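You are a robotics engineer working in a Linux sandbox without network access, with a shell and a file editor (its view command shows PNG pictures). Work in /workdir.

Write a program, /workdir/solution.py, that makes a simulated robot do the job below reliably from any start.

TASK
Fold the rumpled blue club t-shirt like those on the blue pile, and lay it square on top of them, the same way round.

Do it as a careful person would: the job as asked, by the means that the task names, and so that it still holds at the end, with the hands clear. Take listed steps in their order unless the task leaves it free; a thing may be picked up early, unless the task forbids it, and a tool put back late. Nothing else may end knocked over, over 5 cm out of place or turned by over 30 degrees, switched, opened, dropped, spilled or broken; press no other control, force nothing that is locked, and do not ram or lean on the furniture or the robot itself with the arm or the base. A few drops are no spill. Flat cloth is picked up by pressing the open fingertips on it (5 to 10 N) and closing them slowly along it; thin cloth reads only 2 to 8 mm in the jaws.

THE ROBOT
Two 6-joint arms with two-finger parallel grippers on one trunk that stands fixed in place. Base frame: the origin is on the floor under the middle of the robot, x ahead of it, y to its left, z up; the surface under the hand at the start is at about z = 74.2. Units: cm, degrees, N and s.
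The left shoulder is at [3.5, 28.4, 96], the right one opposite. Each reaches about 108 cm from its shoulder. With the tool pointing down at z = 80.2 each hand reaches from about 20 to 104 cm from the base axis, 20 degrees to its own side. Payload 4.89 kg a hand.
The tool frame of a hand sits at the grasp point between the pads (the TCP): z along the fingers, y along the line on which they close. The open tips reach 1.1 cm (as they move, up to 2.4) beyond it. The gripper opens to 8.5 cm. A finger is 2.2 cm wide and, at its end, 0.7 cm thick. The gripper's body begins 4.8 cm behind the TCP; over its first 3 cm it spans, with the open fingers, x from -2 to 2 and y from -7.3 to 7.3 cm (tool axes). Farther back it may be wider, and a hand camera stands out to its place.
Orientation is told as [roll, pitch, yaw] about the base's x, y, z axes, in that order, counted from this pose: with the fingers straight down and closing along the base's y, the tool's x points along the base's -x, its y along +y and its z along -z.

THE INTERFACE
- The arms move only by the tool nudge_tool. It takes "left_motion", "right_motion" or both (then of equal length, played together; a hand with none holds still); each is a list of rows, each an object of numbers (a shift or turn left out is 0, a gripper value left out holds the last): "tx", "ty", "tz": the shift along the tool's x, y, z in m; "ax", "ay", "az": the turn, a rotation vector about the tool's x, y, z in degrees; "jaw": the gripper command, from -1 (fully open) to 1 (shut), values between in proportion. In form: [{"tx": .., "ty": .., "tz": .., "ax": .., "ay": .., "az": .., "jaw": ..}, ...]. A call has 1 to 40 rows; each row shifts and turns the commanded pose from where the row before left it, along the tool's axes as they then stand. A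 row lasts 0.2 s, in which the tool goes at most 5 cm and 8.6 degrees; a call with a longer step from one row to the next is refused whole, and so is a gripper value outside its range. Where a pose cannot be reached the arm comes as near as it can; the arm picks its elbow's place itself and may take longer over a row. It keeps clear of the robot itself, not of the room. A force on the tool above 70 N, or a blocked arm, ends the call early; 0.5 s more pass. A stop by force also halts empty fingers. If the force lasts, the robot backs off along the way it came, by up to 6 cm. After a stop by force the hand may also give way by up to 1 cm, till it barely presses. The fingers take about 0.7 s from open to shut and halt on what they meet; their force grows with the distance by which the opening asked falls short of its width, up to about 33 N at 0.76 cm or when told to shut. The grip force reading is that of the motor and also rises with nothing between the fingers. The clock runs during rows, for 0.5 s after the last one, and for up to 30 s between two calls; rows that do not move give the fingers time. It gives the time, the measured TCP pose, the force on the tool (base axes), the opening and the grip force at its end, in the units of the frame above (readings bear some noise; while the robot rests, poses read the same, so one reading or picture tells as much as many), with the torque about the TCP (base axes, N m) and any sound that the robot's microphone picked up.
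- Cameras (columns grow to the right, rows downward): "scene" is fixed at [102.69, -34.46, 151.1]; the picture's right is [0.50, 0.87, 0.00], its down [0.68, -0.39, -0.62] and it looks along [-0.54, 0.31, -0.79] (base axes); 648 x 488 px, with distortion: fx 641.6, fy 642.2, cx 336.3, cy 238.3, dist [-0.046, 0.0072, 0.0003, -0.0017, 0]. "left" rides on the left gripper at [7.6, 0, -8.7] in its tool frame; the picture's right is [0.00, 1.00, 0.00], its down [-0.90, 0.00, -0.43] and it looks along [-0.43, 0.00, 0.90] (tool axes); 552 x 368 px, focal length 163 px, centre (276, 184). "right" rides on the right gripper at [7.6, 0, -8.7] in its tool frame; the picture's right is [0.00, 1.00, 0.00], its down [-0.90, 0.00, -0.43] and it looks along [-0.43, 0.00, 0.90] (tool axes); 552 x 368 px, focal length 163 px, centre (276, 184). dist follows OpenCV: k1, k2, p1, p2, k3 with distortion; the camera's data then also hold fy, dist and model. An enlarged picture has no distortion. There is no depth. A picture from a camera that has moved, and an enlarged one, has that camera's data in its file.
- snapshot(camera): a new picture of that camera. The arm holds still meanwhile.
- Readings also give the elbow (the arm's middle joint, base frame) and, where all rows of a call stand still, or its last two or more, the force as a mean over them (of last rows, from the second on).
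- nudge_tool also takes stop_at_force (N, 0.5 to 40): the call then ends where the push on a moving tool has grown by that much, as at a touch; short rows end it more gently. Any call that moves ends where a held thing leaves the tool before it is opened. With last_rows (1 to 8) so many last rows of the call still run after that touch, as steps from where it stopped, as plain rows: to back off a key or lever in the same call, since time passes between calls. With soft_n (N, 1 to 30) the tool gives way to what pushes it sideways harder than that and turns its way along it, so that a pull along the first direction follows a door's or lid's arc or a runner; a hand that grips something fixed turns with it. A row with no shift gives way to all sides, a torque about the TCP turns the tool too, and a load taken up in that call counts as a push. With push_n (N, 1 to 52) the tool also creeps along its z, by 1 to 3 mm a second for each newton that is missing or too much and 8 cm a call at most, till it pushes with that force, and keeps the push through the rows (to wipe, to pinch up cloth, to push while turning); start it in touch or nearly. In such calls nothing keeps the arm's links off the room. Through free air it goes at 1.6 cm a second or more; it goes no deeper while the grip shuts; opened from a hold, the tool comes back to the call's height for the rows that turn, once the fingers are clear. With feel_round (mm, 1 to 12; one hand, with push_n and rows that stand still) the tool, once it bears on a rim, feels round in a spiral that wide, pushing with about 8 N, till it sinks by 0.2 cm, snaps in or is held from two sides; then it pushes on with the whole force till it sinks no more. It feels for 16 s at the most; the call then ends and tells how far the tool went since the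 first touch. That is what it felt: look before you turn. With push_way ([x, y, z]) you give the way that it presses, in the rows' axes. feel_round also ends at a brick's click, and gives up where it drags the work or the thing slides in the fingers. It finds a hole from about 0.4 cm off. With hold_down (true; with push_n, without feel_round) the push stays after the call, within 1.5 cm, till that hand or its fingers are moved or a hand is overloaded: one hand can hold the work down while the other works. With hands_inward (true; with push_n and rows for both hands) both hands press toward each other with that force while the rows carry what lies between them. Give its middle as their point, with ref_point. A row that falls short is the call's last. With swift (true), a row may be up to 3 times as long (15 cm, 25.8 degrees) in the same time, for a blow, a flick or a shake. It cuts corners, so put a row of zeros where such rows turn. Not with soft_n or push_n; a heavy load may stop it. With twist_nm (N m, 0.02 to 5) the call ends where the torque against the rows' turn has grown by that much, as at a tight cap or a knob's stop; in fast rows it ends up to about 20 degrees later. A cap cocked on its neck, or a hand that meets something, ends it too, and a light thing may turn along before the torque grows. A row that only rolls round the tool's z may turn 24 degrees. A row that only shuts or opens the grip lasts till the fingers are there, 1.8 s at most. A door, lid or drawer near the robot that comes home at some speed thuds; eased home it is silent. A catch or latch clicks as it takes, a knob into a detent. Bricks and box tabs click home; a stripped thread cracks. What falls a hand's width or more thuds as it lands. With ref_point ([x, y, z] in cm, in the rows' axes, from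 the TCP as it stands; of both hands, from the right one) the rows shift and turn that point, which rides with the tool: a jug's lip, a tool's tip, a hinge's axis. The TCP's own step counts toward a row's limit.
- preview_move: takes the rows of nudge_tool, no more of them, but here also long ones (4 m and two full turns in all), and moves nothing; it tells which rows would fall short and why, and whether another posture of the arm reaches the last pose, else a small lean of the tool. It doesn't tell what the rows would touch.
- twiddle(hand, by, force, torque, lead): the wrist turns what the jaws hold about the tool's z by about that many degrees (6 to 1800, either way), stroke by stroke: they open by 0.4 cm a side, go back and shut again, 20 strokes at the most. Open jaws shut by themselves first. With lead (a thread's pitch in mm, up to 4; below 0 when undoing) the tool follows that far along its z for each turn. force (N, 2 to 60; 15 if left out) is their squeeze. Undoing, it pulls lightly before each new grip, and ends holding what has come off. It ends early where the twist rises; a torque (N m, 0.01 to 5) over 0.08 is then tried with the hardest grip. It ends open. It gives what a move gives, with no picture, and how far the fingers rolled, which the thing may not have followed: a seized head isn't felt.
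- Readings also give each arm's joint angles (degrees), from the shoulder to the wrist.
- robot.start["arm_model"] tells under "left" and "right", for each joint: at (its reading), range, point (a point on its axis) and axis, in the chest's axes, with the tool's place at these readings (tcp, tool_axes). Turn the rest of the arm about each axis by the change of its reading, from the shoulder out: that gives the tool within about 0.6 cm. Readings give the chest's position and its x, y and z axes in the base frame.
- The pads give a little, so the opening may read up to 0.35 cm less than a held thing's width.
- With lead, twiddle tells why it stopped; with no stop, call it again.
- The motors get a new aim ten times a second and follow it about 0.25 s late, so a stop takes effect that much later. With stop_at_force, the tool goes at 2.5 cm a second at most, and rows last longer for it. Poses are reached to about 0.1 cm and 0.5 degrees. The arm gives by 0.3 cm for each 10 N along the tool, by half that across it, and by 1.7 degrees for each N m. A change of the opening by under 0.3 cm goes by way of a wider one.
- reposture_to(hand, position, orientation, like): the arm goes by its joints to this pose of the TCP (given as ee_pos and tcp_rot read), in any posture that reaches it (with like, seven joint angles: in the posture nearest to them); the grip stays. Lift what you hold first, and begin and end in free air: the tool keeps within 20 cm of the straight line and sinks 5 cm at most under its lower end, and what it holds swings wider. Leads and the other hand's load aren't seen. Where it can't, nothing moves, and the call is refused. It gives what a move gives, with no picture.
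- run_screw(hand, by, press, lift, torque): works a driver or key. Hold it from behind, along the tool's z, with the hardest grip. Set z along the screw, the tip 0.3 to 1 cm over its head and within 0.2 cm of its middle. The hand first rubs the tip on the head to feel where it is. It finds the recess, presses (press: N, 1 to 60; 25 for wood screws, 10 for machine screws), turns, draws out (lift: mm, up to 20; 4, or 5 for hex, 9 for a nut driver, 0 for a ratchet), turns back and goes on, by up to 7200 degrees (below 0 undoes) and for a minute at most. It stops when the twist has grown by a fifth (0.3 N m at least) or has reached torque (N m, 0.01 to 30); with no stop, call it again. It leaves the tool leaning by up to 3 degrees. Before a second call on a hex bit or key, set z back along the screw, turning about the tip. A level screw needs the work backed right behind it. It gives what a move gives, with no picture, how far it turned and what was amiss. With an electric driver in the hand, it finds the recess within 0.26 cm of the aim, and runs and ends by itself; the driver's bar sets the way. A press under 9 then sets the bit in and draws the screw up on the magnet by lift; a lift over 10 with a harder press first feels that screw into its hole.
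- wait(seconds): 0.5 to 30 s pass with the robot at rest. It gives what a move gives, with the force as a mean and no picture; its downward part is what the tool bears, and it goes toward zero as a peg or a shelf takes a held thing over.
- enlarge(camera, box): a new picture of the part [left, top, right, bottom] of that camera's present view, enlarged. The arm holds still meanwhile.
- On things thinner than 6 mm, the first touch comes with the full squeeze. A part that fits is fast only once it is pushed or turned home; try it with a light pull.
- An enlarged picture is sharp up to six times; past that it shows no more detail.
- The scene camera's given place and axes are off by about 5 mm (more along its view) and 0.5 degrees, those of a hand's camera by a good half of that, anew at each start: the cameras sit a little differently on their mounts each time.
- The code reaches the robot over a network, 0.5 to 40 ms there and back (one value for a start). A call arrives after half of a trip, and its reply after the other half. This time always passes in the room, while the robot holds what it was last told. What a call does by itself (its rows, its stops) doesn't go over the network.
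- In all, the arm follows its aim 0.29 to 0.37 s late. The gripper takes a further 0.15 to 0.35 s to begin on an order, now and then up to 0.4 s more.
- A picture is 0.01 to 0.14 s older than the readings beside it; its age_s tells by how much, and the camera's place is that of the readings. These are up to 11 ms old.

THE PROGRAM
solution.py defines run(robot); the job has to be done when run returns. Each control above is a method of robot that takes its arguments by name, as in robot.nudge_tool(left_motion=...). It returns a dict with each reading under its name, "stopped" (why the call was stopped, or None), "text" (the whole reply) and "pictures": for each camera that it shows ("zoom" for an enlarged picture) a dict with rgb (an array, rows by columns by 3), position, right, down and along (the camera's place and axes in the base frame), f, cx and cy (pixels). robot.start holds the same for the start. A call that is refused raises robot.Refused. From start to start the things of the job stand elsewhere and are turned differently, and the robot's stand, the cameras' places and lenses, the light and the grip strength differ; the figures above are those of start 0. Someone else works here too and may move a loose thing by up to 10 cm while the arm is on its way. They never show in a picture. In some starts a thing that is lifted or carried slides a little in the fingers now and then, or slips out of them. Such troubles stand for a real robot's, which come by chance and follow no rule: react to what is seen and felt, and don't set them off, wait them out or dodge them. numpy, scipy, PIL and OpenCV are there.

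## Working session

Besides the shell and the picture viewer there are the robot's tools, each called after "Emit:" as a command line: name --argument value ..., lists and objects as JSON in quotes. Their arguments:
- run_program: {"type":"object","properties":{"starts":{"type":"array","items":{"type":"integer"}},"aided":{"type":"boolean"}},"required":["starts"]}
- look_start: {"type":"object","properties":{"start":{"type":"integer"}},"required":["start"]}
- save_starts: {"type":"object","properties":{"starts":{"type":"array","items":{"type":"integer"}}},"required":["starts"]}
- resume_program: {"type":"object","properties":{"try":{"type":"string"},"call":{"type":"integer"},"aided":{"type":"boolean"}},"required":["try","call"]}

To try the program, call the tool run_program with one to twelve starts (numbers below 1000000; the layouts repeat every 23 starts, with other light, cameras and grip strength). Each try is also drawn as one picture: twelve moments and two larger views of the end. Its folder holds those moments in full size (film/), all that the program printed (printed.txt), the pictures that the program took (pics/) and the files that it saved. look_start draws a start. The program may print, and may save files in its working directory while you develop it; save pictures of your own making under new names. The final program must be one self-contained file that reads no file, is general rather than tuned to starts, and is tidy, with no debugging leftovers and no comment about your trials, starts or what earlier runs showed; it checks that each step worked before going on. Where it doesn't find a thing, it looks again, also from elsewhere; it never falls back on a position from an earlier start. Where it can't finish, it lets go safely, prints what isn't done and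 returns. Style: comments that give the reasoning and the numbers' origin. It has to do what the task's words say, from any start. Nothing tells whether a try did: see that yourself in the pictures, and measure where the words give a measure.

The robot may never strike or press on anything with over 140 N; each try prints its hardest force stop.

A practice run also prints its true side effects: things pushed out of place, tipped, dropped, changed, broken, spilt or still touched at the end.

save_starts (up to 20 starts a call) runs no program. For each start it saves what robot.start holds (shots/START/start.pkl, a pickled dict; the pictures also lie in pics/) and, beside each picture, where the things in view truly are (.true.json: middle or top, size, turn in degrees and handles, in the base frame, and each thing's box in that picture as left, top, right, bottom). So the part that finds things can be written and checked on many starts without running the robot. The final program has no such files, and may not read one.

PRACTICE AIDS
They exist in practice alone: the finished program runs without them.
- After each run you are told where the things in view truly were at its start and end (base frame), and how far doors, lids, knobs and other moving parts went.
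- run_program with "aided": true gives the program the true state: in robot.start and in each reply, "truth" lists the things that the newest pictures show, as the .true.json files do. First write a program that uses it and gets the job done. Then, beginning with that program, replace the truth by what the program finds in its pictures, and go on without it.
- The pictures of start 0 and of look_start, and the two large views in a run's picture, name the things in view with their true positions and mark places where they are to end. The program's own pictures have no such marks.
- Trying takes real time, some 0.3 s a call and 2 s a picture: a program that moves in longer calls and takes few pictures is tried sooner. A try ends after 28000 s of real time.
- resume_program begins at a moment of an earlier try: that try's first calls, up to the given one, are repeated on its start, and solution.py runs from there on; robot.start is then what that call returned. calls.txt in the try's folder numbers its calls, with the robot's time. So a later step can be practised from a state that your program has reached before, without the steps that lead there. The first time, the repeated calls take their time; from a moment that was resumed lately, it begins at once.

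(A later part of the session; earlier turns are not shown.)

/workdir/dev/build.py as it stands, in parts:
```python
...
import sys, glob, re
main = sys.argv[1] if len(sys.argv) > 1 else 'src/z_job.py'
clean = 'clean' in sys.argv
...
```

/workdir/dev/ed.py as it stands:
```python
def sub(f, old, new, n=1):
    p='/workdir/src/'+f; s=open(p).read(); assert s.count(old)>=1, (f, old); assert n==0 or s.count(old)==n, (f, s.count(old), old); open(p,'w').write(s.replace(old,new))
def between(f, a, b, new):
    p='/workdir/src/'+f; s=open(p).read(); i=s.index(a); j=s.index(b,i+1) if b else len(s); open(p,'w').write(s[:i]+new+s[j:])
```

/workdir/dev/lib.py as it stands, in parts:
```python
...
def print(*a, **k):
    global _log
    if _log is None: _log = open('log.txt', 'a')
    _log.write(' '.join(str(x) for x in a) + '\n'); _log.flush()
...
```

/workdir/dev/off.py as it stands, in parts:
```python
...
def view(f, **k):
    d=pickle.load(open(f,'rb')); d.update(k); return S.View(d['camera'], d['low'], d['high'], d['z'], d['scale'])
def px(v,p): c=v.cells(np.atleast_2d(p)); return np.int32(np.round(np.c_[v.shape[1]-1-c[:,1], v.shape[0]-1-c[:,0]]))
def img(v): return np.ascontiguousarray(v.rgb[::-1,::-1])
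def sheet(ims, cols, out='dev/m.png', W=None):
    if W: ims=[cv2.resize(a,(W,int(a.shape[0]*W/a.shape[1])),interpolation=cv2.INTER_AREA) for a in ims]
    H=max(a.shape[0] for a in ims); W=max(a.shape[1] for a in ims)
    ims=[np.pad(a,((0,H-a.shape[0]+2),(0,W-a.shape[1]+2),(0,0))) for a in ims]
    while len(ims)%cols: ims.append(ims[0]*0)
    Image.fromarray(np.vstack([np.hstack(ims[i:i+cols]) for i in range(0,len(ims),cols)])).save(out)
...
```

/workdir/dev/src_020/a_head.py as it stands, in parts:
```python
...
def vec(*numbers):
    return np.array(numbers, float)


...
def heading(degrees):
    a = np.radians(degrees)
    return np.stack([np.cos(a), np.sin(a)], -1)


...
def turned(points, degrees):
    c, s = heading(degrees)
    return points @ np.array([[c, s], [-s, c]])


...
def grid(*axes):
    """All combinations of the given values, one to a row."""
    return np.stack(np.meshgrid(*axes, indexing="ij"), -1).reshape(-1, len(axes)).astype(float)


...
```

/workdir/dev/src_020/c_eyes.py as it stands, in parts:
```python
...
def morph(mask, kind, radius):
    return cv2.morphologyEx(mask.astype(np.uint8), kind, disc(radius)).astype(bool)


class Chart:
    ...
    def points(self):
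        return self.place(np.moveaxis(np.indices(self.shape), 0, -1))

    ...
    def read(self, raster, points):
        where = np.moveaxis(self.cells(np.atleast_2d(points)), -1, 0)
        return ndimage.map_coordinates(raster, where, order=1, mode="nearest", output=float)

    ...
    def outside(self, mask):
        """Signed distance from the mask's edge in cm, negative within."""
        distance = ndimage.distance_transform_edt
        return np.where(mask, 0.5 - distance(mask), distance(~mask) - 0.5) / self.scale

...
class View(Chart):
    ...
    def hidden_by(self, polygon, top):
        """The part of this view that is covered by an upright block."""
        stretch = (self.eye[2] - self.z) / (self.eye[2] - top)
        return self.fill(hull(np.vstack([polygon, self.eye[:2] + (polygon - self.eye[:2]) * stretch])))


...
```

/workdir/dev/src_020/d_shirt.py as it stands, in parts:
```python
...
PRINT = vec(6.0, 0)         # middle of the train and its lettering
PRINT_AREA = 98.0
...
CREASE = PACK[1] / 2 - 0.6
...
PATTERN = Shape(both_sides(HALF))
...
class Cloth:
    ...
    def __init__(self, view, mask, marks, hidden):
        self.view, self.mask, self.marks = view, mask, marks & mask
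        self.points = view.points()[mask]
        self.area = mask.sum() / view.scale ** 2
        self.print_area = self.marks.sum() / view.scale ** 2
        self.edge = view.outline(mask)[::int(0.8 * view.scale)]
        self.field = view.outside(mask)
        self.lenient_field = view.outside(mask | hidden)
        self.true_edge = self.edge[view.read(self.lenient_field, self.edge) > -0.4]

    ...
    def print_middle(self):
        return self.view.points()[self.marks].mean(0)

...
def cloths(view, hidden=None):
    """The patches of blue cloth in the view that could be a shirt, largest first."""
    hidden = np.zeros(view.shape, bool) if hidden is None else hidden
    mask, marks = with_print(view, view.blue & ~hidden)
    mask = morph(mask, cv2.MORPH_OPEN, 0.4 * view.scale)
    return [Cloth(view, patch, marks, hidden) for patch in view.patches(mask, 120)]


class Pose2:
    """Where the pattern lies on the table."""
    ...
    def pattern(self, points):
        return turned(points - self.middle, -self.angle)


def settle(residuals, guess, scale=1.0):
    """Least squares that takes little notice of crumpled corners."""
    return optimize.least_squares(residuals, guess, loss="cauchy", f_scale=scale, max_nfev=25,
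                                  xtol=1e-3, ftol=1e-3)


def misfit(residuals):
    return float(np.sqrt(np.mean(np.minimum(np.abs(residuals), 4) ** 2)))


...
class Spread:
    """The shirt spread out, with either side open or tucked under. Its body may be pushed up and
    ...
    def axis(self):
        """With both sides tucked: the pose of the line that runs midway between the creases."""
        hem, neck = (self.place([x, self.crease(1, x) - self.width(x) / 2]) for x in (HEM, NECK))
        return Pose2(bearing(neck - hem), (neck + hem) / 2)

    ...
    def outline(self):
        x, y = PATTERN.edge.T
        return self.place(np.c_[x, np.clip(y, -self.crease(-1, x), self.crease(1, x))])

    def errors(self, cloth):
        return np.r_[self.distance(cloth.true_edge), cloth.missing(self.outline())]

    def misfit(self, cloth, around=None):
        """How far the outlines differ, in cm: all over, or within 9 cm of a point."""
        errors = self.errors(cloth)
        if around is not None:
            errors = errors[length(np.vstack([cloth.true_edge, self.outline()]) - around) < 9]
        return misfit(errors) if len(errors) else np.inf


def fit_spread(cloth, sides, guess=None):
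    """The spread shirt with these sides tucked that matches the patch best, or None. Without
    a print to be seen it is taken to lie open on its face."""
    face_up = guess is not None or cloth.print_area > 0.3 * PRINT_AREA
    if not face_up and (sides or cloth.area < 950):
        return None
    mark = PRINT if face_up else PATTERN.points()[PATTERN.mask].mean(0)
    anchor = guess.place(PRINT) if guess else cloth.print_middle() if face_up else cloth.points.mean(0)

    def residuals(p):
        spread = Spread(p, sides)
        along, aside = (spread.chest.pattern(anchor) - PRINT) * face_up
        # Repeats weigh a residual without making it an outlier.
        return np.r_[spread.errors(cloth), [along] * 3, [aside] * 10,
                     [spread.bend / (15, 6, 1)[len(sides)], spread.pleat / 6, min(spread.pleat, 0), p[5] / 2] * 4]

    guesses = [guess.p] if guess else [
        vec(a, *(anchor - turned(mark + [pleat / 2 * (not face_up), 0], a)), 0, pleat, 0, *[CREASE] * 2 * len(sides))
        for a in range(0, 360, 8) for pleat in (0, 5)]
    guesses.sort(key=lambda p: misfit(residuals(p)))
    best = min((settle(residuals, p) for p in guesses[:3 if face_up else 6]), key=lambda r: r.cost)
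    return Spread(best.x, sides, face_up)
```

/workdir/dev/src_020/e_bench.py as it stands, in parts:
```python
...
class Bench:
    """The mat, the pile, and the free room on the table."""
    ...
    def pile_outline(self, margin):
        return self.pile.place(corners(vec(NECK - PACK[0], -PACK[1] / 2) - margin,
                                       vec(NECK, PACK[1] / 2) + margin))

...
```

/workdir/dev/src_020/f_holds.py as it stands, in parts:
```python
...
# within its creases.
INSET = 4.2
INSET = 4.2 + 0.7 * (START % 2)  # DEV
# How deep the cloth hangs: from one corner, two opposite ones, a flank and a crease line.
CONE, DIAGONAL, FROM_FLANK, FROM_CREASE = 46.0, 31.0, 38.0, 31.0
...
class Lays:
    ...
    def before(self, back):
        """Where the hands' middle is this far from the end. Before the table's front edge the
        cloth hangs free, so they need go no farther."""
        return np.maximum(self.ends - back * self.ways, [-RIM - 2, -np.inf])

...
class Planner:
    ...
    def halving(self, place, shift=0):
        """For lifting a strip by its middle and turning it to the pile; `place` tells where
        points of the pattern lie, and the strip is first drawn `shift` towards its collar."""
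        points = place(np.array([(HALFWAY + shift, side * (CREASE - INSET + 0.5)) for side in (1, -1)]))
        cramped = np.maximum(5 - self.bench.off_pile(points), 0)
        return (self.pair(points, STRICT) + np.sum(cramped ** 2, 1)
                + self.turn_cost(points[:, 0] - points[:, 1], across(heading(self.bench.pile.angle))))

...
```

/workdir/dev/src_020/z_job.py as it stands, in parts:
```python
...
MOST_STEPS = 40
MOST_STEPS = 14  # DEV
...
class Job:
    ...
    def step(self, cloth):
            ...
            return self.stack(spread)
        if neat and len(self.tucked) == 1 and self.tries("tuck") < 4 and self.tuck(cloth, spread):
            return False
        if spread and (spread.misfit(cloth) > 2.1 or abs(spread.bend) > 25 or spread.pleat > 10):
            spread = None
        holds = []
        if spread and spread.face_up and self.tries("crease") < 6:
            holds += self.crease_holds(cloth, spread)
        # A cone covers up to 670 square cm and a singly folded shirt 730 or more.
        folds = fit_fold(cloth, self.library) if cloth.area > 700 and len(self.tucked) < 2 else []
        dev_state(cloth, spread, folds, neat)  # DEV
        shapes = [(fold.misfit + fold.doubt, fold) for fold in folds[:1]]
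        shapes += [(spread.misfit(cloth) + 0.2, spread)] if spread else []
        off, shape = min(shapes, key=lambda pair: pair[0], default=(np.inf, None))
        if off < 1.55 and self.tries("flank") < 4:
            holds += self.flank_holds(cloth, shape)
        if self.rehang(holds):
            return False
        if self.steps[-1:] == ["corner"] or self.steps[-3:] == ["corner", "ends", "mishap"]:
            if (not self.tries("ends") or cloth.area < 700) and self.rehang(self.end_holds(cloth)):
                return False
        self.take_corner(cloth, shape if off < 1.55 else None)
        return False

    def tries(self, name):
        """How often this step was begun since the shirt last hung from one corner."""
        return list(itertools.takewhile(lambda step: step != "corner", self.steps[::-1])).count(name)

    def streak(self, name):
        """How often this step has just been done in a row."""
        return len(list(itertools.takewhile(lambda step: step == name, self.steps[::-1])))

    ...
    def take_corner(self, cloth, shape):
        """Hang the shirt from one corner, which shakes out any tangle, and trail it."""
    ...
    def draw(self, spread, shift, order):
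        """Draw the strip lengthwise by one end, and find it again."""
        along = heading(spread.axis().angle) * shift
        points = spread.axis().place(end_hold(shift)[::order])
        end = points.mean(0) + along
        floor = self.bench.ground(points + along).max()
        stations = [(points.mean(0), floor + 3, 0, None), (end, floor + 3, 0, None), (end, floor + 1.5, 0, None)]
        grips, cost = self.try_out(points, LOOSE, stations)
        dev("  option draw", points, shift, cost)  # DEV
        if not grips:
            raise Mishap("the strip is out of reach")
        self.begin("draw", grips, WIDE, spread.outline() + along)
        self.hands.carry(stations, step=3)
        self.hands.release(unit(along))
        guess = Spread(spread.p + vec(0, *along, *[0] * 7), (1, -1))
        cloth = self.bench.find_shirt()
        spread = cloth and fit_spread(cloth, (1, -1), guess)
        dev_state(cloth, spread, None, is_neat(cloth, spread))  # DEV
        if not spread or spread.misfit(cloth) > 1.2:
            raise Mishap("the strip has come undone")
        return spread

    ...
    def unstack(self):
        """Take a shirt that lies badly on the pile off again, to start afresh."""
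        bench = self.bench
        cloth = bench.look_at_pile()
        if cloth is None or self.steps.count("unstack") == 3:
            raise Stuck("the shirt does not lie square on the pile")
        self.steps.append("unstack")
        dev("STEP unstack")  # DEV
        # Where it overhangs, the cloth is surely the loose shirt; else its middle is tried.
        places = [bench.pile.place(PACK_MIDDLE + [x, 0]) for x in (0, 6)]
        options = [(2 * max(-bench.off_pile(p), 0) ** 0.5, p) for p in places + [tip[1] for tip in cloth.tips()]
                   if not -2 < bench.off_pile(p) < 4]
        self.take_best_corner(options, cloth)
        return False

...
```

View /workdir/dev/m.png

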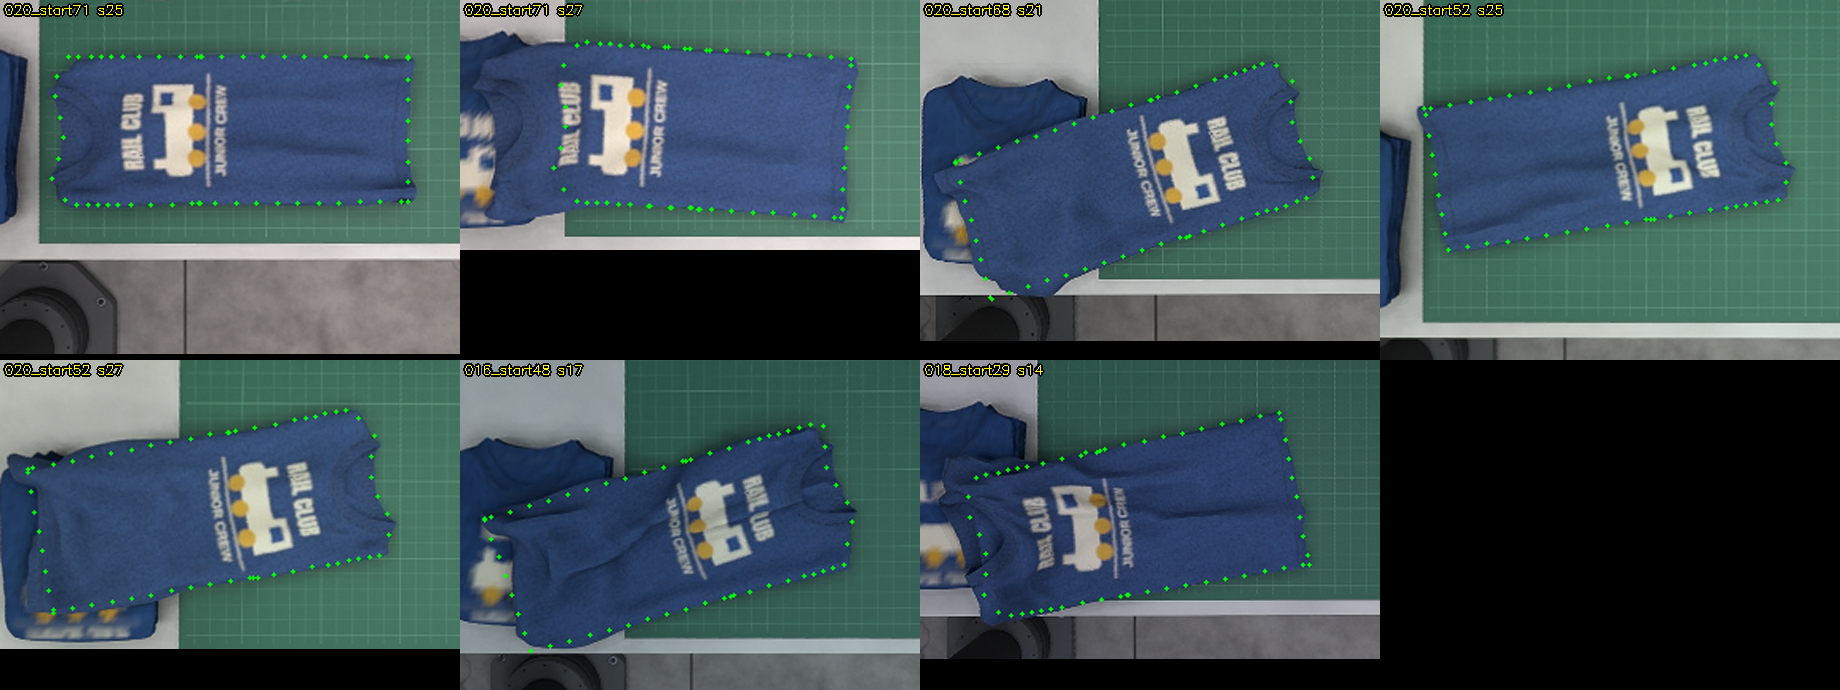

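```bash
cd /workdir && cat > /tmp/e4.py <<'E'
import sys; sys.path.insert(0,'/workdir/dev')
from ed import *
sub('f_holds.py', "INSET = 4.2\nINSET = 4.2 + 0.7 * (START % 2)  # DEV\n", "INSET = 4.8\n")
sub('f_holds.py', "(CREASE - INSET + 0.5)", "(CREASE - INSET + 1)")
sub('d_shirt.py', "view.outside(mask | hidden)", "view.outside(mask | morph(hidden, cv2.MORPH_DILATE, view.scale))")
between('d_shirt.py', "def fit_spread(", None, '''def fit_spread(cloth, sides):
    """The spread shirt with these sides tucked that matches the patch best, or None. Without
    a print to be seen it is taken to lie open on its face."""
    face_up = cloth.print_area > 0.3 * PRINT_AREA
    if not face_up and (sides or cloth.area < 950):
        return None
    mark = PRINT if face_up else PATTERN.points()[PATTERN.mask].mean(0)
    anchor = cloth.print_middle() if face_up else cloth.points.mean(0)

    def residuals(p):
        spread = Spread(p, sides)
        along, aside = (spread.chest.pattern(anchor) - PRINT) * face_up
        # Each crease stiffens the shirt. Repeats weigh a residual without making it an outlier.
        strain = [spread.bend / (15, 6, 1)[len(sides)], spread.pleat / 6, min(spread.pleat, 0), p[5] / 2]
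        return np.r_[spread.errors(cloth), [along] * 3, [aside] * 10, strain * 4]

    def guess(angle, pleat):
        middle = anchor - turned(mark + [0 if face_up else pleat / 2, 0], angle)
        return vec(angle, *middle, 0, pleat, 0, *[CREASE] * 2 * len(sides))

    guesses = sorted((guess(*g) for g in grid(np.arange(0, 360, 8), [0, 5])),
                     key=lambda p: misfit(residuals(p)))
    best = min((settle(residuals, p) for p in guesses[:3 if face_up else 6]), key=lambda r: r.cost)
    return Spread(best.x, sides, face_up)


def follow_strip(cloth, strip, shift):
    """The strip after it has been drawn by about this much. One end may now lie unseen on the
    pile, so its shape is taken to be as before."""
    def moved(change):
        return Spread(np.r_[strip.p[:3] + change, strip.p[3:]], (1, -1))

    return moved(settle(lambda change: moved(change).errors(cloth), vec(0, *shift)).x)
''')
sub('z_job.py', '''        guess = Spread(spread.p + vec(0, *along, *[0] * 7), (1, -1))
''', '')
sub('z_job.py', "fit_spread(cloth, (1, -1), guess)", "follow_strip(cloth, spread, along)")
sub('z_job.py', '''        # A cone covers up to 670 square cm and a singly folded shirt 730 or more.
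''', '''        # With a single fold the shirt covers at least half of its 1400 square cm.
''')
sub('z_job.py', '''        if off < 1.55 and self.tries("flank") < 4:
''', '''        if off > (0.7 if self.streak("corner") else 1.55):      # a cone can mimic a fold
            shape = None
        if shape and self.tries("flank") < 4:
''')
sub('z_job.py', "self.take_corner(cloth, shape if off < 1.55 else None)", "self.take_corner(cloth, shape)")
sub('z_job.py', '''        if cloth is None or self.steps.count("unstack") == 3:
''', '''        if cloth is None or len(self.steps) > MOST_STEPS - 20:      # too late to start afresh
''')
E
python3 /tmp/e4.py && python3 dev/build.py && cat > /tmp/t.py <<'E'
import sys; sys.path.insert(0,'/workdir/dev')
from off import *
import t_plan
ims=[]
for d,a,b in (('020_start71',25,27),('020_start68',19,21),('020_start52',25,27),('018_start29',12,14),('018_start45',18,20),('016_start48',15,17)):
    L=open(f'runs/{d}/log.txt').read(); P=list(map(float,re.findall(r'pile \[(.*), (.*)\] (\S+)',L)[1])); sh=int(re.search(r'int64\((-?\d+)',L)[1])
    B=S.Bench.__new__(S.Bench); B.pile=S.Pose2(P[2],np.array(P[:2])-S.turned(S.PACK_MIDDLE,P[2]))
    def cl(n):
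        v=view(f'runs/{d}/v{n:02d}.pkl'); return S.cloths(v, v.hidden_by(B.pile_outline(1.0),S.PILE_TOP)|(v.points()[...,0]<0.3-S.RIM))[0]
    s=S.fit_spread(cl(a),(1,-1)); c=cl(b); al=S.heading(s.axis().angle)*sh; t=S.follow_strip(c,s,al)
    print(d,al.round(1),(t.p-s.p)[:3].round(1),round(t.misfit(c),2))
    im=img(c.view); [cv2.circle(im,tuple(q),1,(0,255,0),-1) for q in px(c.view,t.outline())]; ims.append(im)
sheet(ims,3,W=460)
E
python3 /tmp/t.py; python3 dev/t_plan.py 2 4 6 22 0 17
```

```text
1946 lines
020_start71 [-0.  8.] [-4.3 -0.3 10.7] 1.08
020_start68 [-5.9 15.9] [-2.9 -7.2 17.8] 0.11
020_start52 [-2.7 16.8] [ 1.  -3.6 19.2] 0.14
018_start29 [-1.6  7.8] [-1.2 -2.4 10.4] 0.55
018_start45 [ 0.9 17. ] [-5.3  0.6 19.1] 0.24
016_start48 [-4.4 13.3] [-3.1 -6.1 15.3] 0.29
2 crease 1,1 29.9@[3, -26]>-170 1,-1 15.9@[22, -22]>10 -1,1 22.0@[22, -26]>0 -1,-1 21.4@[12, -26]>-160 0.5s
  up 1,1 37.7@[4, -33]>-150 1,-1 22.3@[28, -20]>10 -1,1 31.7@[27, -21]>10 -1,-1 31.0@[4, -33]>-150 0.8s
  down 1,1 59.9@[27, -21]>10 1,-1 58.4@[4, -33]>-150 -1,1 59.5@[10, -30]>-150 -1,-1 39.6@[36, -15]>20 1.0s
  ends 1 7.6@[32, -26]>10 -1 4.8@[9, -28]>-160 left 35.5@[46, 15]>40 right 0.4@[6, -3]>100 1.4s
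4 crease 1,1 36.2@[4, -26]>-170 1,-1 20.0@[20, -22]>0 -1,1 26.2@[21, -24]>0 -1,-1 23.9@[12, -26]>-160 0.4s
  up 1,1 51.3@[10, -28]>-150 1,-1 31.9@[28, -18]>10 -1,1 44.6@[26, -21]>10 -1,-1 45.1@[4, -32]>-150 0.6s
  down 1,1 82.0@[24, -21]>10 1,-1 77.8@[4, -21]>-170 -1,1 76.1@[9, -28]>-150 -1,-1 57.4@[36, -15]>20 0.8s
  ends 1 9.1@[32, -26]>10 -1 5.9@[9, -28]>-160 left 45.2@[45, 15]>40 right 0.7@[6, -3]>100 1.2s
6 crease 1,1 25.8@[0, -22]>180 1,-1 17.1@[22, -21]>10 -1,1 23.0@[22, -26]>0 -1,-1 15.9@[12, -26]>-160 0.6s
  up 1,1 33.6@[8, -34]>-140 1,-1 21.6@[30, -21]>10 -1,1 32.0@[32, -21]>10 -1,-1 28.3@[8, -33]>-140 0.8s
  down 1,1 54.7@[34, -18]>20 1,-1 51.4@[8, -34]>-140 -1,1 53.1@[10, -30]>-150 -1,-1 38.6@[36, -16]>20 1.1s
  ends 1 6.8@[28, -26]>0 -1 4.3@[9, -28]>-160 left 25.6@[48, 14]>40 right 0.1@[9, -3]>90 1.5s
22 crease 1,1 36.3@[4, -26]>-170 1,-1 20.0@[20, -22]>0 -1,1 26.2@[21, -24]>0 -1,-1 24.0@[12, -26]>-160 0.4s
  up 1,1 51.3@[10, -28]>-150 1,-1 32.0@[28, -18]>10 -1,1 44.6@[26, -21]>10 -1,-1 45.2@[4, -32]>-150 0.6s
  down 1,1 82.1@[24, -21]>10 1,-1 77.9@[4, -21]>-170 -1,1 76.2@[9, -28]>-150 -1,-1 57.4@[36, -15]>20 0.8s
  ends 1 9.1@[32, -26]>10 -1 5.9@[9, -28]>-160 left 50.0@[45, 16]>40 right 0.7@[6, -3]>100 1.2s
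0 crease 1,1 12.2@[0, -33]>180 1,-1 7.5@[22, -22]>0 -1,1 7.5@[33, -30]>-20 -1,-1 2.7@[18, -28]>-100 0.8s
  up 1,1 8.2@[9, -36]>-150 1,-1 3.6@[36, -21]>10 -1,1 8.3@[36, -24]>10 -1,-1 4.5@[3, -33]>-160 1.2s
  down 1,1 19.7@[36, -24]>10 1,-1 15.8@[12, -39]>-120 -1,1 19.2@[9, -36]>-150 -1,-1 15.0@[33, -21]>10 1.7s
  ends 1 0.7@[30, -27]>0 -1 3.8@[6, -28]>-170 left 2.9@[45, 9]>40 right 0.0@[14, -52]>-90 2.2s
17 crease 1,1 17.4@[18, 0]>120 1,-1 6.6@[22, -22]>0 -1,1 12.8@[21, -24]>-90 -1,-1 17.8@[0, -21]>180 0.8s
  up 1,1 81.4@[10, -38]>-120 1,-1 12.4@[27, -20]>10 -1,1 18.1@[24, -36]>-40 -1,-1 54.8@[10, -34]>-120 1.2s
  down 1,1 45.5@[24, -14]>40 1,-1 64.7@[12, -34]>-110 -1,1 89.0@[10, -39]>-110 -1,-1 35.0@[32, -32]>-50 1.5s
  ends 1 3.7@[27, -28]>-20 -1 17.5@[20, 8]>110 left 0.5@[51, 12]>40 right 1.0@[39, 6]>50 1.9s
```

View /workdir/dev/m.png

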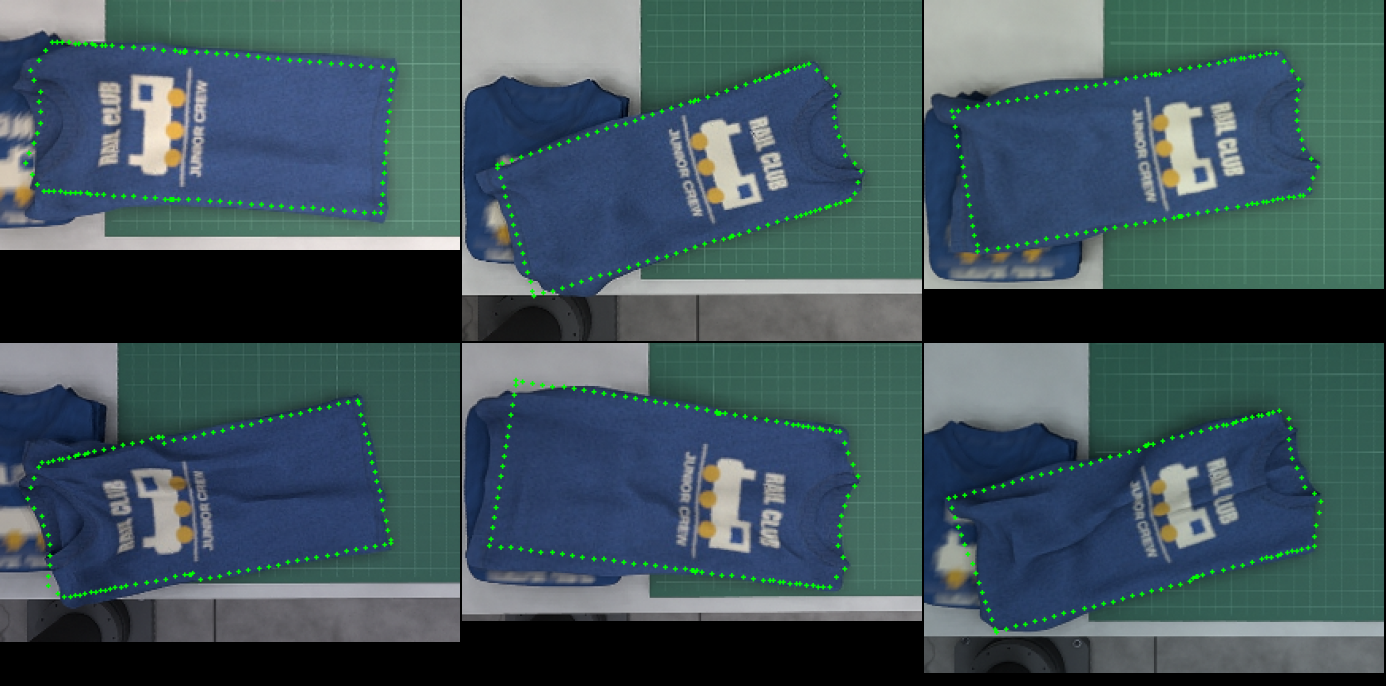

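```bash
cd /workdir; ls; ls src; wc -l src/*.py; cat dev/build.py
```

```text
dev
pics
runs
shots
solution.py
src
start0
a_head.py
b_arms.py
c_eyes.py
d_shirt.py
dev_hooks.py
e_bench.py
f_holds.py
g_hands.py
z_job.py
   68 src/a_head.py
  360 src/b_arms.py
  148 src/c_eyes.py
  368 src/d_shirt.py
   17 src/dev_hooks.py
  165 src/e_bench.py
  302 src/f_holds.py
   82 src/g_hands.py
  420 src/z_job.py
 1930 total
# build.py [main.py] [clean] : joins src/*.py into solution.py
import sys, glob, re
main = sys.argv[1] if len(sys.argv) > 1 else 'src/z_job.py'
clean = 'clean' in sys.argv
parts = [f for f in sorted(glob.glob('/workdir/src/[a-y]_*.py'))]
if not clean: parts.insert(1, '/workdir/src/dev_hooks.py')
text = '\n\n'.join(open(f).read().rstrip('\n') + '\n' for f in parts + ['/workdir/' + main])
if clean: text = re.sub(r'\n{4,}', '\n\n\n', ''.join(l for l in text.splitlines(True) if not l.rstrip().endswith('# DEV')))
open('/workdir/solution.py', 'w').write(text)
print(len(text.splitlines()), 'lines')
```

```bash
cd /workdir; cat src/a_head.py src/b_arms.py
```

```text
"""Fold the rumpled club t-shirt and lay it square on the blue pile.

Units are cm, degrees and N.
"""
import collections
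import functools
import itertools

import cv2
import numpy as np
from scipy import ndimage, optimize
from scipy.spatial.transform import Rotation

HANDS = ("left", "right")
TABLE = 74.2                # height of the mat, as the task gives it
PILE_TOP = TABLE + 4.0      # two folded shirts of 2 cm each


def vec(*numbers):
    return np.array(numbers, float)


def unit(v):
    return v / max(np.linalg.norm(v), 1e-9)


def heading(degrees):
    a = np.radians(degrees)
    return np.stack([np.cos(a), np.sin(a)], -1)


def bearing(v):
    return np.degrees(np.arctan2(v[..., 1], v[..., 0]))


def wrap(degrees):
    return (degrees + 180) % 360 - 180


def across(v):
    """The vector turned a quarter turn to the left."""
    return np.stack([-v[..., 1], v[..., 0]], -1)


def turned(points, degrees):
    c, s = heading(degrees)
    return points @ np.array([[c, s], [-s, c]])


def length(v):
    return np.linalg.norm(v, axis=-1)


def at_height(points, z):
    return np.concatenate([points, np.full(points.shape[:-1] + (1,), z)], -1)


def grid(*axes):
    """All combinations of the given values, one to a row."""
    return np.stack(np.meshgrid(*axes, indexing="ij"), -1).reshape(-1, len(axes)).astype(float)


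class Mishap(Exception):
    """A step did not go as planned; the shirt has to be looked at again."""


class Stuck(Exception):
    """The job cannot go on."""
# ---------------------------------------------------------------- the arms
# A pose is [x, y, z, yaw, lean x, lean y]: the point between the shut fingertips, the turn of
# the upright tool, and how far the fingers then slant towards x and y. Such poses can be
# blended linearly. The jaws close across the yaw; the camera sits against it.

TIP = 2.4                               # shut fingertips beyond the TCP
UPRIGHT = np.diag([-1.0, 1.0, -1.0])    # the tool's axes at no turn
CAMERA = vec(7.6, 0, -8.7 - TIP)        # from the fingertips, in tool axes
# From robot.start["arm_model"]: upper arm, forearm, side step, wrist, wrist to fingertips.
UPPER, FORE, OFFSET, WRIST, TOOL = 42.5, 39.2, 13.4, 10.0, 24.2 + TIP
SPAN = (20.0, UPPER + FORE - 1.2)       # shoulder to wrist, short of folded up and of straight
# Corners of the gripper's body, of the camera and of the flange, from the fingertips.
SHELL = np.vstack([grid([-2, 2], [-5, 5], [-7.2]), grid([10], [-2.5, 2.5], [-9.5, -13]),
                   grid([-4.5, 4.5], [-4.5, 4.5], [-14])])
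# Balls on the hand, and the radii of all balls from the shoulder out. They hold the room that
# the robot itself keeps between its arms, as preview_move reports it.
ON_HAND = np.array([[0, 0, -21], [0, 0, -15], [0, 0, -9.5], [0, 0, -3.5], CAMERA])
RADII = np.float32([7.5, 7, 6.5, 8, 9.7, 8.7, 7.5, 5.8, 5.8, 5.8, 5.8, 6, 5.5, 5.7, 5.5,
                    4.8, 4.8, 5, 3.3, 4])
APART = 1.8                             # the robot refuses a move from 1.3 between the balls
LEANS = np.vstack([size * heading(np.arange(count) * 360 / count) for size, count
                   in ((0, 1), (10, 6), (20, 8), (30, 12), (40, 12), (50, 12), (60, 12))])


def room_between(left, right):
    """The least distance between two sets of balls."""
    squares = (np.sum(left ** 2, -1)[..., None] + np.sum(right ** 2, -1)[..., None, :]
               - 2 * left @ np.swapaxes(right, -1, -2))
    return np.min(np.sqrt(np.maximum(squares, 0)) - RADII[:, None] - RADII, (-1, -2))


def tool_axes(poses):
    poses = np.atleast_2d(poses)
    zero = np.zeros(len(poses))
    lean = Rotation.from_rotvec(np.c_[poses[:, 5], -poses[:, 4], zero], degrees=True)
    yaw = Rotation.from_rotvec(np.c_[zero, zero, poses[:, 3]], degrees=True)
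    return (lean * yaw).as_matrix() @ UPRIGHT


def raised(pose, by):
    return pose + vec(0, 0, by, 0, 0, 0)


class Arm:
    """What one arm can reach, worked out for many poses at once."""

    def __init__(self, side, root):
        self.side, self.root = side, root
        self.ground = lambda points: TABLE

    def distance(self, points):
        return length(points[..., :2] - self.root[:2])

    def solve(self, poses):
        """The elbow-up posture for each pose, and whether it is within the joints' ranges."""
        poses = np.atleast_2d(poses)
        axes = tool_axes(poses)
        tool = axes[:, :, 2]
        hub = poses[:, :3] - TOOL * tool - self.root
        radius = np.maximum(length(hub[:, :2]), OFFSET + 1e-6)
        swing = bearing(hub) + self.side * np.degrees(np.arcsin(OFFSET / radius))
        out = np.c_[heading(swing), np.zeros(len(poses))]
        link = np.cross(tool, np.c_[across(out), np.zeros(len(poses))])
        bent = length(link)             # near 0 the wrist is singular
        link /= np.maximum(bent, 1e-6)[:, None]
        wrist = hub - WRIST * link
        ahead = np.sum(wrist * out, 1)
        span = np.hypot(ahead, wrist[:, 2])
        cosine = (span ** 2 + UPPER ** 2 - FORE ** 2) / (2 * span * UPPER)
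        lift = np.arctan2(wrist[:, 2], ahead) + np.arccos(np.clip(cosine, -1, 1))
        up = vec(0, 0, 1)
        elbow = UPPER * (np.cos(lift)[:, None] * out + np.sin(lift)[:, None] * up)
        fore_end = ahead[:, None] * out + wrist[:, 2:] * up
        joints = np.stack([elbow, fore_end, wrist, hub], 1) + self.root
        # The last joint's turn, counted on past 180 degrees as the pose's yaw is.
        roll = np.degrees(np.arctan2(np.sum(np.cross(link, axes[:, :, 0]) * tool, 1),
                                     -np.sum(link * axes[:, :, 0], 1)))
        rough = poses[:, 3] - self.facing(poses)
        roll = rough + wrap(roll - rough)
        within = ((span > SPAN[0]) & (span < SPAN[1]) & (ahead > 8) & (radius > OFFSET + 6)
                  & (bent > 0.35) & (np.abs(roll) < 168))
        return axes, joints, within

    def facing(self, poses):
        """The yaw at which the last joint stands about in the middle of its range."""
        return bearing(poses[..., :2] - self.root[:2]) + self.side * 12

    def unwound(self, poses):
        """The same poses, with the yaw counted from that middle."""
        poses = np.array(poses, float)
        middle = self.facing(poses)
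        poses[..., 3] = middle + wrap(poses[..., 3] - middle)
        return poses

    def fits(self, poses):
        """Within reach, with the gripper's body and camera clear of the table and the pile."""
        poses = np.atleast_2d(poses)
        axes, _, within = self.solve(poses)
        shell = poses[:, None, :3] + np.einsum("nij,kj->nki", axes, SHELL)
        return within & np.all(shell[..., 2] > self.ground(shell[..., :2]) + 1.2, 1)

    def slants(self, pose):
        """The slants with which the fingertips can be at the pose's place, and their costs:
        best are a small one and the pose's own."""
        leans = np.vstack([pose[4:], turned(LEANS, bearing(pose[:2] - self.root[:2]))])
        poses = np.c_[np.tile(pose[:4], (len(leans), 1)), leans]
        middle = self.facing(pose)
        poses[:, 3] = np.clip(pose[3], middle - 155, middle + 155)
        # Slanted jaws need more height to open.
        lowest = self.ground(pose[:2]) + 1 + 1.2 * np.sin(np.radians(length(leans)))
        poses[:, 2] = np.maximum(pose[2], lowest)
        costs = (length(leans) / 30) ** 2 + (length(leans - pose[4:]) / 20) ** 2
        good = self.fits(poses)
        return poses[good], costs[good]

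    def reaching(self, pose):
        """The pose, slanted as its reach needs, and failing that drawn in or pushed out."""
        out = unit(pose[:2] - self.root[:2])
        for shift in sorted(range(-40, 25, 2), key=abs):
            poses, costs = self.slants(pose + vec(*shift * out, 0, 0, 0, 0))
            if len(poses):
                return poses[0] if self.fits(pose)[0] else poses[np.argmin(costs)]
        raise Mishap("a pose is out of reach")

    def stretch(self, points, z):
        """The distance at table height that is as hard to reach as these points at height z."""
        return self.distance(points) + 0.4 * max(z - 90, 0)

    def rough(self, points, z):
        """Poses at these points with about the outward slant that their distance needs."""
        lean = np.interp(self.stretch(points, z), [88, 95, 100, 104, 107], [0, 14, 27, 40, 55])
        return np.c_[points, np.full(len(points), z), self.facing(points),
                     lean[:, None] * heading(bearing(points - self.root[:2]))]

    def balls(self, poses):
        """Centres of the balls that cover the arm, for each pose."""
        poses = np.atleast_2d(poses)
        axes, joints, _ = self.solve(poses)
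        elbow, fore_end, wrist, hub = np.moveaxis(joints, 1, 0)
        # The upper arm lies as far to the side of the forearm as the wrist does.
        inward = at_height(-self.side * OFFSET * across(heading(bearing(fore_end - self.root))), 0)
        links = ([self.root + inward + k * (elbow - self.root) for k in np.linspace(0, 1, 6)]
                 + [elbow + k * (fore_end - elbow) for k in np.linspace(0, 1, 6)]
                 + [(fore_end + wrist) / 2, wrist, hub])
        hand = poses[:, None, :3] + np.einsum("nij,kj->nki", axes, ON_HAND)
        return np.float32(np.concatenate([np.stack(links, 1), hand], 1))


class Rig:
    """The robot's arms and cameras, in a working frame that can be laid on the mat."""

    def __init__(self, robot):
        self.robot, self.reading = robot, robot.start
        self.opening = {h: robot.start[h + "_grip_width"] for h in HANDS}
        self.set_frame(vec(0, 0), 0)

    def set_frame(self, origin, angle):
        self.origin = vec(*origin, 0)
        self.turn = Rotation.from_euler("z", -angle, degrees=True).as_matrix()
        start = self.robot.start
        self.arms = {}
        for hand, side in zip(HANDS, (1, -1)):
            root = vec(*start["chest position"]) + start["arm_model"][hand]["point"][0]
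            self.arms[hand] = Arm(side, self.local(root))
        self.aim = {h: self.arms[h].unwound(self.measured(h)) for h in HANDS}

    def local(self, point):
        return self.turn @ (np.asarray(point, float) - self.origin)

    def measured(self, hand):
        turn = Rotation.from_euler("xyz", self.reading[hand + "_tcp_rot"], degrees=True)
        axes = self.turn @ turn.as_matrix() @ UPRIGHT
        tool = axes[:, 2]
        lean = unit(tool[:2]) * np.degrees(np.arccos(np.clip(-tool[2], -1, 1)))
        upright = Rotation.from_rotvec([-lean[1], lean[0], 0], degrees=True).as_matrix() @ axes
        return vec(*self.local(self.reading[hand + "_ee_pos"]) + TIP * tool,
                   bearing(-upright[:, 0]), *lean)

    def force(self, hand):
        return self.turn @ self.reading[hand + "_wrist_force"]

    def width(self, hand):
        return self.reading[hand + "_grip_width"]

    def idle(self, hand):
        """Beside the trunk and well above the table, out of the other hand's view and way."""
        arm = self.arms[hand]
        place = self.local([38, 56 * arm.side, 108])
        return arm.unwound(vec(*place, bearing(self.turn[:, 0]), 0, 0))

    def gap(self, left, right):
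        """The least room between the two arms, for each pair of poses."""
        return room_between(self.arms["left"].balls(left), self.arms["right"].balls(right))

    def best_pair(self, options):
        """From poses and costs by hand, the cheapest that keep the arms apart, and their cost.
        A hand that is not named is idle."""
        sets = [options.get(h) or (self.idle(h)[None], np.zeros(1)) for h in HANDS]
        costs = sets[0][1][:, None] + sets[1][1]
        best = None, np.inf
        if costs.size:
            left, right = (self.arms[h].balls(poses) for h, (poses, _) in zip(HANDS, sets))
            order = np.argsort(costs, axis=None)[:6000]
            for batch in np.split(order, [4, 60, 400, 1500, 3000]):
                if not len(batch) or costs.flat[batch[0]] >= best[1]:
                    break
                i, j = np.unravel_index(batch, costs.shape)
                room = room_between(left[i], right[j])
                # Some room to spare is wanted for the way there.
                totals = np.where(room < APART, np.inf, costs[i, j] + 0.12 * np.maximum(6 - room, 0) ** 2)
                k = np.argmin(totals)
                if totals[k] < best[1]:
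                    poses = dict(left=sets[0][0][i[k]], right=sets[1][0][j[k]])
                    best = {h: poses[h] for h in options}, totals[k]
        return best

    def together(self, wanted):
        """The wanted poses, slanted so that they are within reach and apart, and failing that
        all shifted alike. Also gives the length of that shift."""
        for size in (0, 1.5, 3, 5, 8, 12, 17, 23):
            found = [self.best_pair({h: self.arms[h].slants(pose + vec(*shift, 0, 0, 0, 0))
                                     for h, pose in wanted.items()})
                     for shift in size * heading(np.arange(0, 360, 45 if size else 360))]
            poses, _ = min(found, key=lambda pair: pair[1])
            if poses:
                return poses, size
        raise Mishap("the hands cannot be there together")

    def sweep(self, poses, stations):
        """The poses that take one hand, or two as if joined by a bar, through stations:
        (middle, height, turn from now, span or None). Also gives a cost for all that had to
        be slanted or shifted. Long stretches are divided, so that a turn goes round."""
        places = np.array([pose[:2] for pose in poses.values()])
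        middle = places.mean(0)
        spokes = dict(zip(poses, (0.5 * unit(place - middle) for place in places)))
        yaws = {h: pose[3] for h, pose in poses.items()}
        last = vec(*middle, np.mean([pose[2] for pose in poses.values()]), 0,
                   length(places[0] - places[-1]))
        path, cost = [], 0.0
        for place, z, turn, span in stations:
            station = vec(*place, z, turn, span or last[4])
            pieces = max(length(station[:3] - last[:3]) / 14.5, abs(station[3] - last[3]) / 17)
            for state in np.linspace(last, station, int(pieces) + 2)[1:]:
                wanted = {h: vec(*state[:2] + turned(spokes[h], state[3]) * state[4], state[2],
                                 yaws[h] + state[3], *turned(pose[4:], state[3] - last[3]))
                          for h, pose in poses.items()}
                before, (poses, shift) = poses, self.together(wanted)
                halfway = {h: (before[h] + poses[h]) / 2 for h in poses}
                if len(poses) == 2 and self.gap(**halfway)[0] < APART:
                    path.append(self.together(halfway)[0])
                    cost += 1
                path.append(poses)
                # High up a shift does no harm; low down it moves the cloth on the table.
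                cost += shift * np.interp(state[2] - TABLE, [8, 35], [1, 0.1])
                cost += 0.1 * sum((length(pose[4:]) / 30) ** 2 for pose in poses.values())
                last = state
        return path, cost

    def rows(self, hand, start, end, count, opening):
        poses = np.linspace(start, end, count + 1)
        axes = tool_axes(poses)
        shifts = np.diff(poses[:, :3] - TIP * axes[:, :, 2], axis=0) / 100
        shifts = np.einsum("nji,nj->ni", axes[:-1], shifts)
        turns = Rotation.from_matrix(axes[:-1].transpose(0, 2, 1) @ axes[1:]).as_rotvec(True)
        rows = [dict(zip(("tx", "ty", "tz", "ax", "ay", "az"), map(float, row)))
                for row in np.c_[shifts, turns].round(6)]
        opening = self.opening[hand] if opening is None else opening
        for row, width in zip(rows, np.linspace(self.opening[hand], opening, count + 1)[1:]):
            row["jaw"] = float(np.clip(1 - width / 4.25, -1, 1))
        self.opening[hand] = opening
        return rows

    def move(self, *legs, **options):
        """Play legs in one go. A leg gives poses by hand, and may give "opening" (of these
        hands' jaws, in cm), "step" (cm a row) and "rows" (the least number of them).
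        Returns why the robot stopped early, if it did."""
        hands = [h for h in HANDS if any(h in leg for leg in legs)]
        rows = {h: [] for h in hands}
        for leg in legs:
            ends = {h: leg.get(h, self.aim[h]) for h in hands}
            count = leg.get("rows", 1)
            for hand, end in ends.items():
                change = end - self.aim[hand]
                turn = abs(change[3]) + length(change[4:])
                shift = length(change[:3]) + TIP * np.radians(length(change[4:]))
                count = max(count, int(np.ceil(max(shift / leg.get("step", 4.9), turn / 8.5))))
            for hand, end in ends.items():
                opening = leg.get("opening") if hand in leg else None
                rows[hand] += self.rows(hand, self.aim[hand], end, count, opening)
                self.aim[hand] = end
        for first in range(0, len(rows[hands[0]]), 40):
            motions = {h + "_motion": rows[h][first:first + 40] for h in hands}
            try:
                self.reading = self.robot.nudge_tool(**motions, **options)
            except self.robot.Refused as refusal:
                self.reading = dict(self.reading, stopped=f"refused: {refusal}")
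            if self.reading["stopped"]:
                break
        dev_move(self, hands, len(rows[hands[0]]), options)  # DEV
        stopped = self.reading["stopped"]
        for hand in hands:
            pose, aim = self.measured(hand), self.aim[hand]
            pose[3] = aim[3] + wrap(pose[3] - aim[3])
            if not stopped and length(pose[:3] - aim[:3]) > 2.0:
                stopped = "fell short"
            # Rows are relative, so small errors add up; only a loaded arm is off its aim.
            if stopped or "push_n" in options or length(self.force(hand)) < 2.5:
                self.aim[hand] = pose
        return stopped

    def route(self, hand, end):
        """Waypoints through free air: up, across and down."""
        arm, start = self.arms[hand], self.aim[hand]
        ends = np.array([start, end])
        ends[:, 2] = np.maximum(ends[:, 2], TABLE + 10)     # over the pile and the heap
        return np.array([start] + [arm.reaching(p) for p in np.linspace(*ends, 5)] + [end])

    def travel(self, ends, opening=None, detour=True):
        """Empty hands to their poses: together if they keep apart, else one after the other,
        else by way of their idle places."""
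        routes = {h: self.route(h, ends[h]) if h in ends else np.tile(self.aim[h], (7, 1))
                  for h in HANDS}
        left, right = routes["left"], routes["right"]
        stay = lambda pose: np.tile(pose, (6, 1))
        orders = [(left, right),
                  (np.vstack([left, stay(left[-1])]), np.vstack([stay(right[0]), right])),
                  (np.vstack([stay(left[0]), left]), np.vstack([right, stay(right[-1])]))]
        dense = lambda poses: np.linspace(poses[:-1], poses[1:], 4)[1:].reshape(-1, 6)
        rooms = [min(self.gap(dense(a), dense(b)).min(), APART) for a, b in orders]
        if max(rooms) < 0.5 and detour and len(ends) == 2:
            self.travel({h: self.idle(h) for h in HANDS}, detour=False)
            return self.travel(ends, opening, detour=False)
        if max(rooms) < min(-1, self.gap(left[0], right[0])[0] - 1):
            raise Mishap("the arms would meet")
        poses = dict(zip(HANDS, orders[int(np.argmax(rooms))]))
        legs = [{h: poses[h][k] for h in ends} for k in range(1, len(poses["left"]))
                if any(length(poses[h][k] - poses[h][k - 1]) > 0.01 for h in ends)]
        legs = legs or [dict(ends)]
        legs[min(1, len(legs) - 1)]["opening"] = opening
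        stopped = self.move(*legs)
        if stopped:
            raise Mishap("on the way: " + stopped)

    def part(self):
        """Step the arms apart; once they are close, the robot refuses any way that is not."""
        steps = np.diag([3.0, 3, 3, 15, 8, 8])
        steps = np.vstack([np.zeros(6), steps, -steps[[0, 1, 3, 4, 5]]])
        for _ in range(4):
            if self.gap(**self.aim)[0] > APART + 4:
                break
            left, right = (np.vstack([self.aim[h], (self.aim[h] + steps)[self.arms[h].fits(self.aim[h] + steps)]])
                           for h in HANDS)
            room = room_between(self.arms["left"].balls(left)[:, None], self.arms["right"].balls(right))
            i, j = np.unravel_index(np.argmax(room), room.shape)
            self.move(dict(left=left[i], right=right[j]))

    def camera(self, picture):
        """A picture with its camera's place and axes in the working frame."""
        axes = {k: self.turn @ picture[k] for k in ("right", "down", "along")}
        return dict(picture, position=self.local(picture["position"]), **axes)
```

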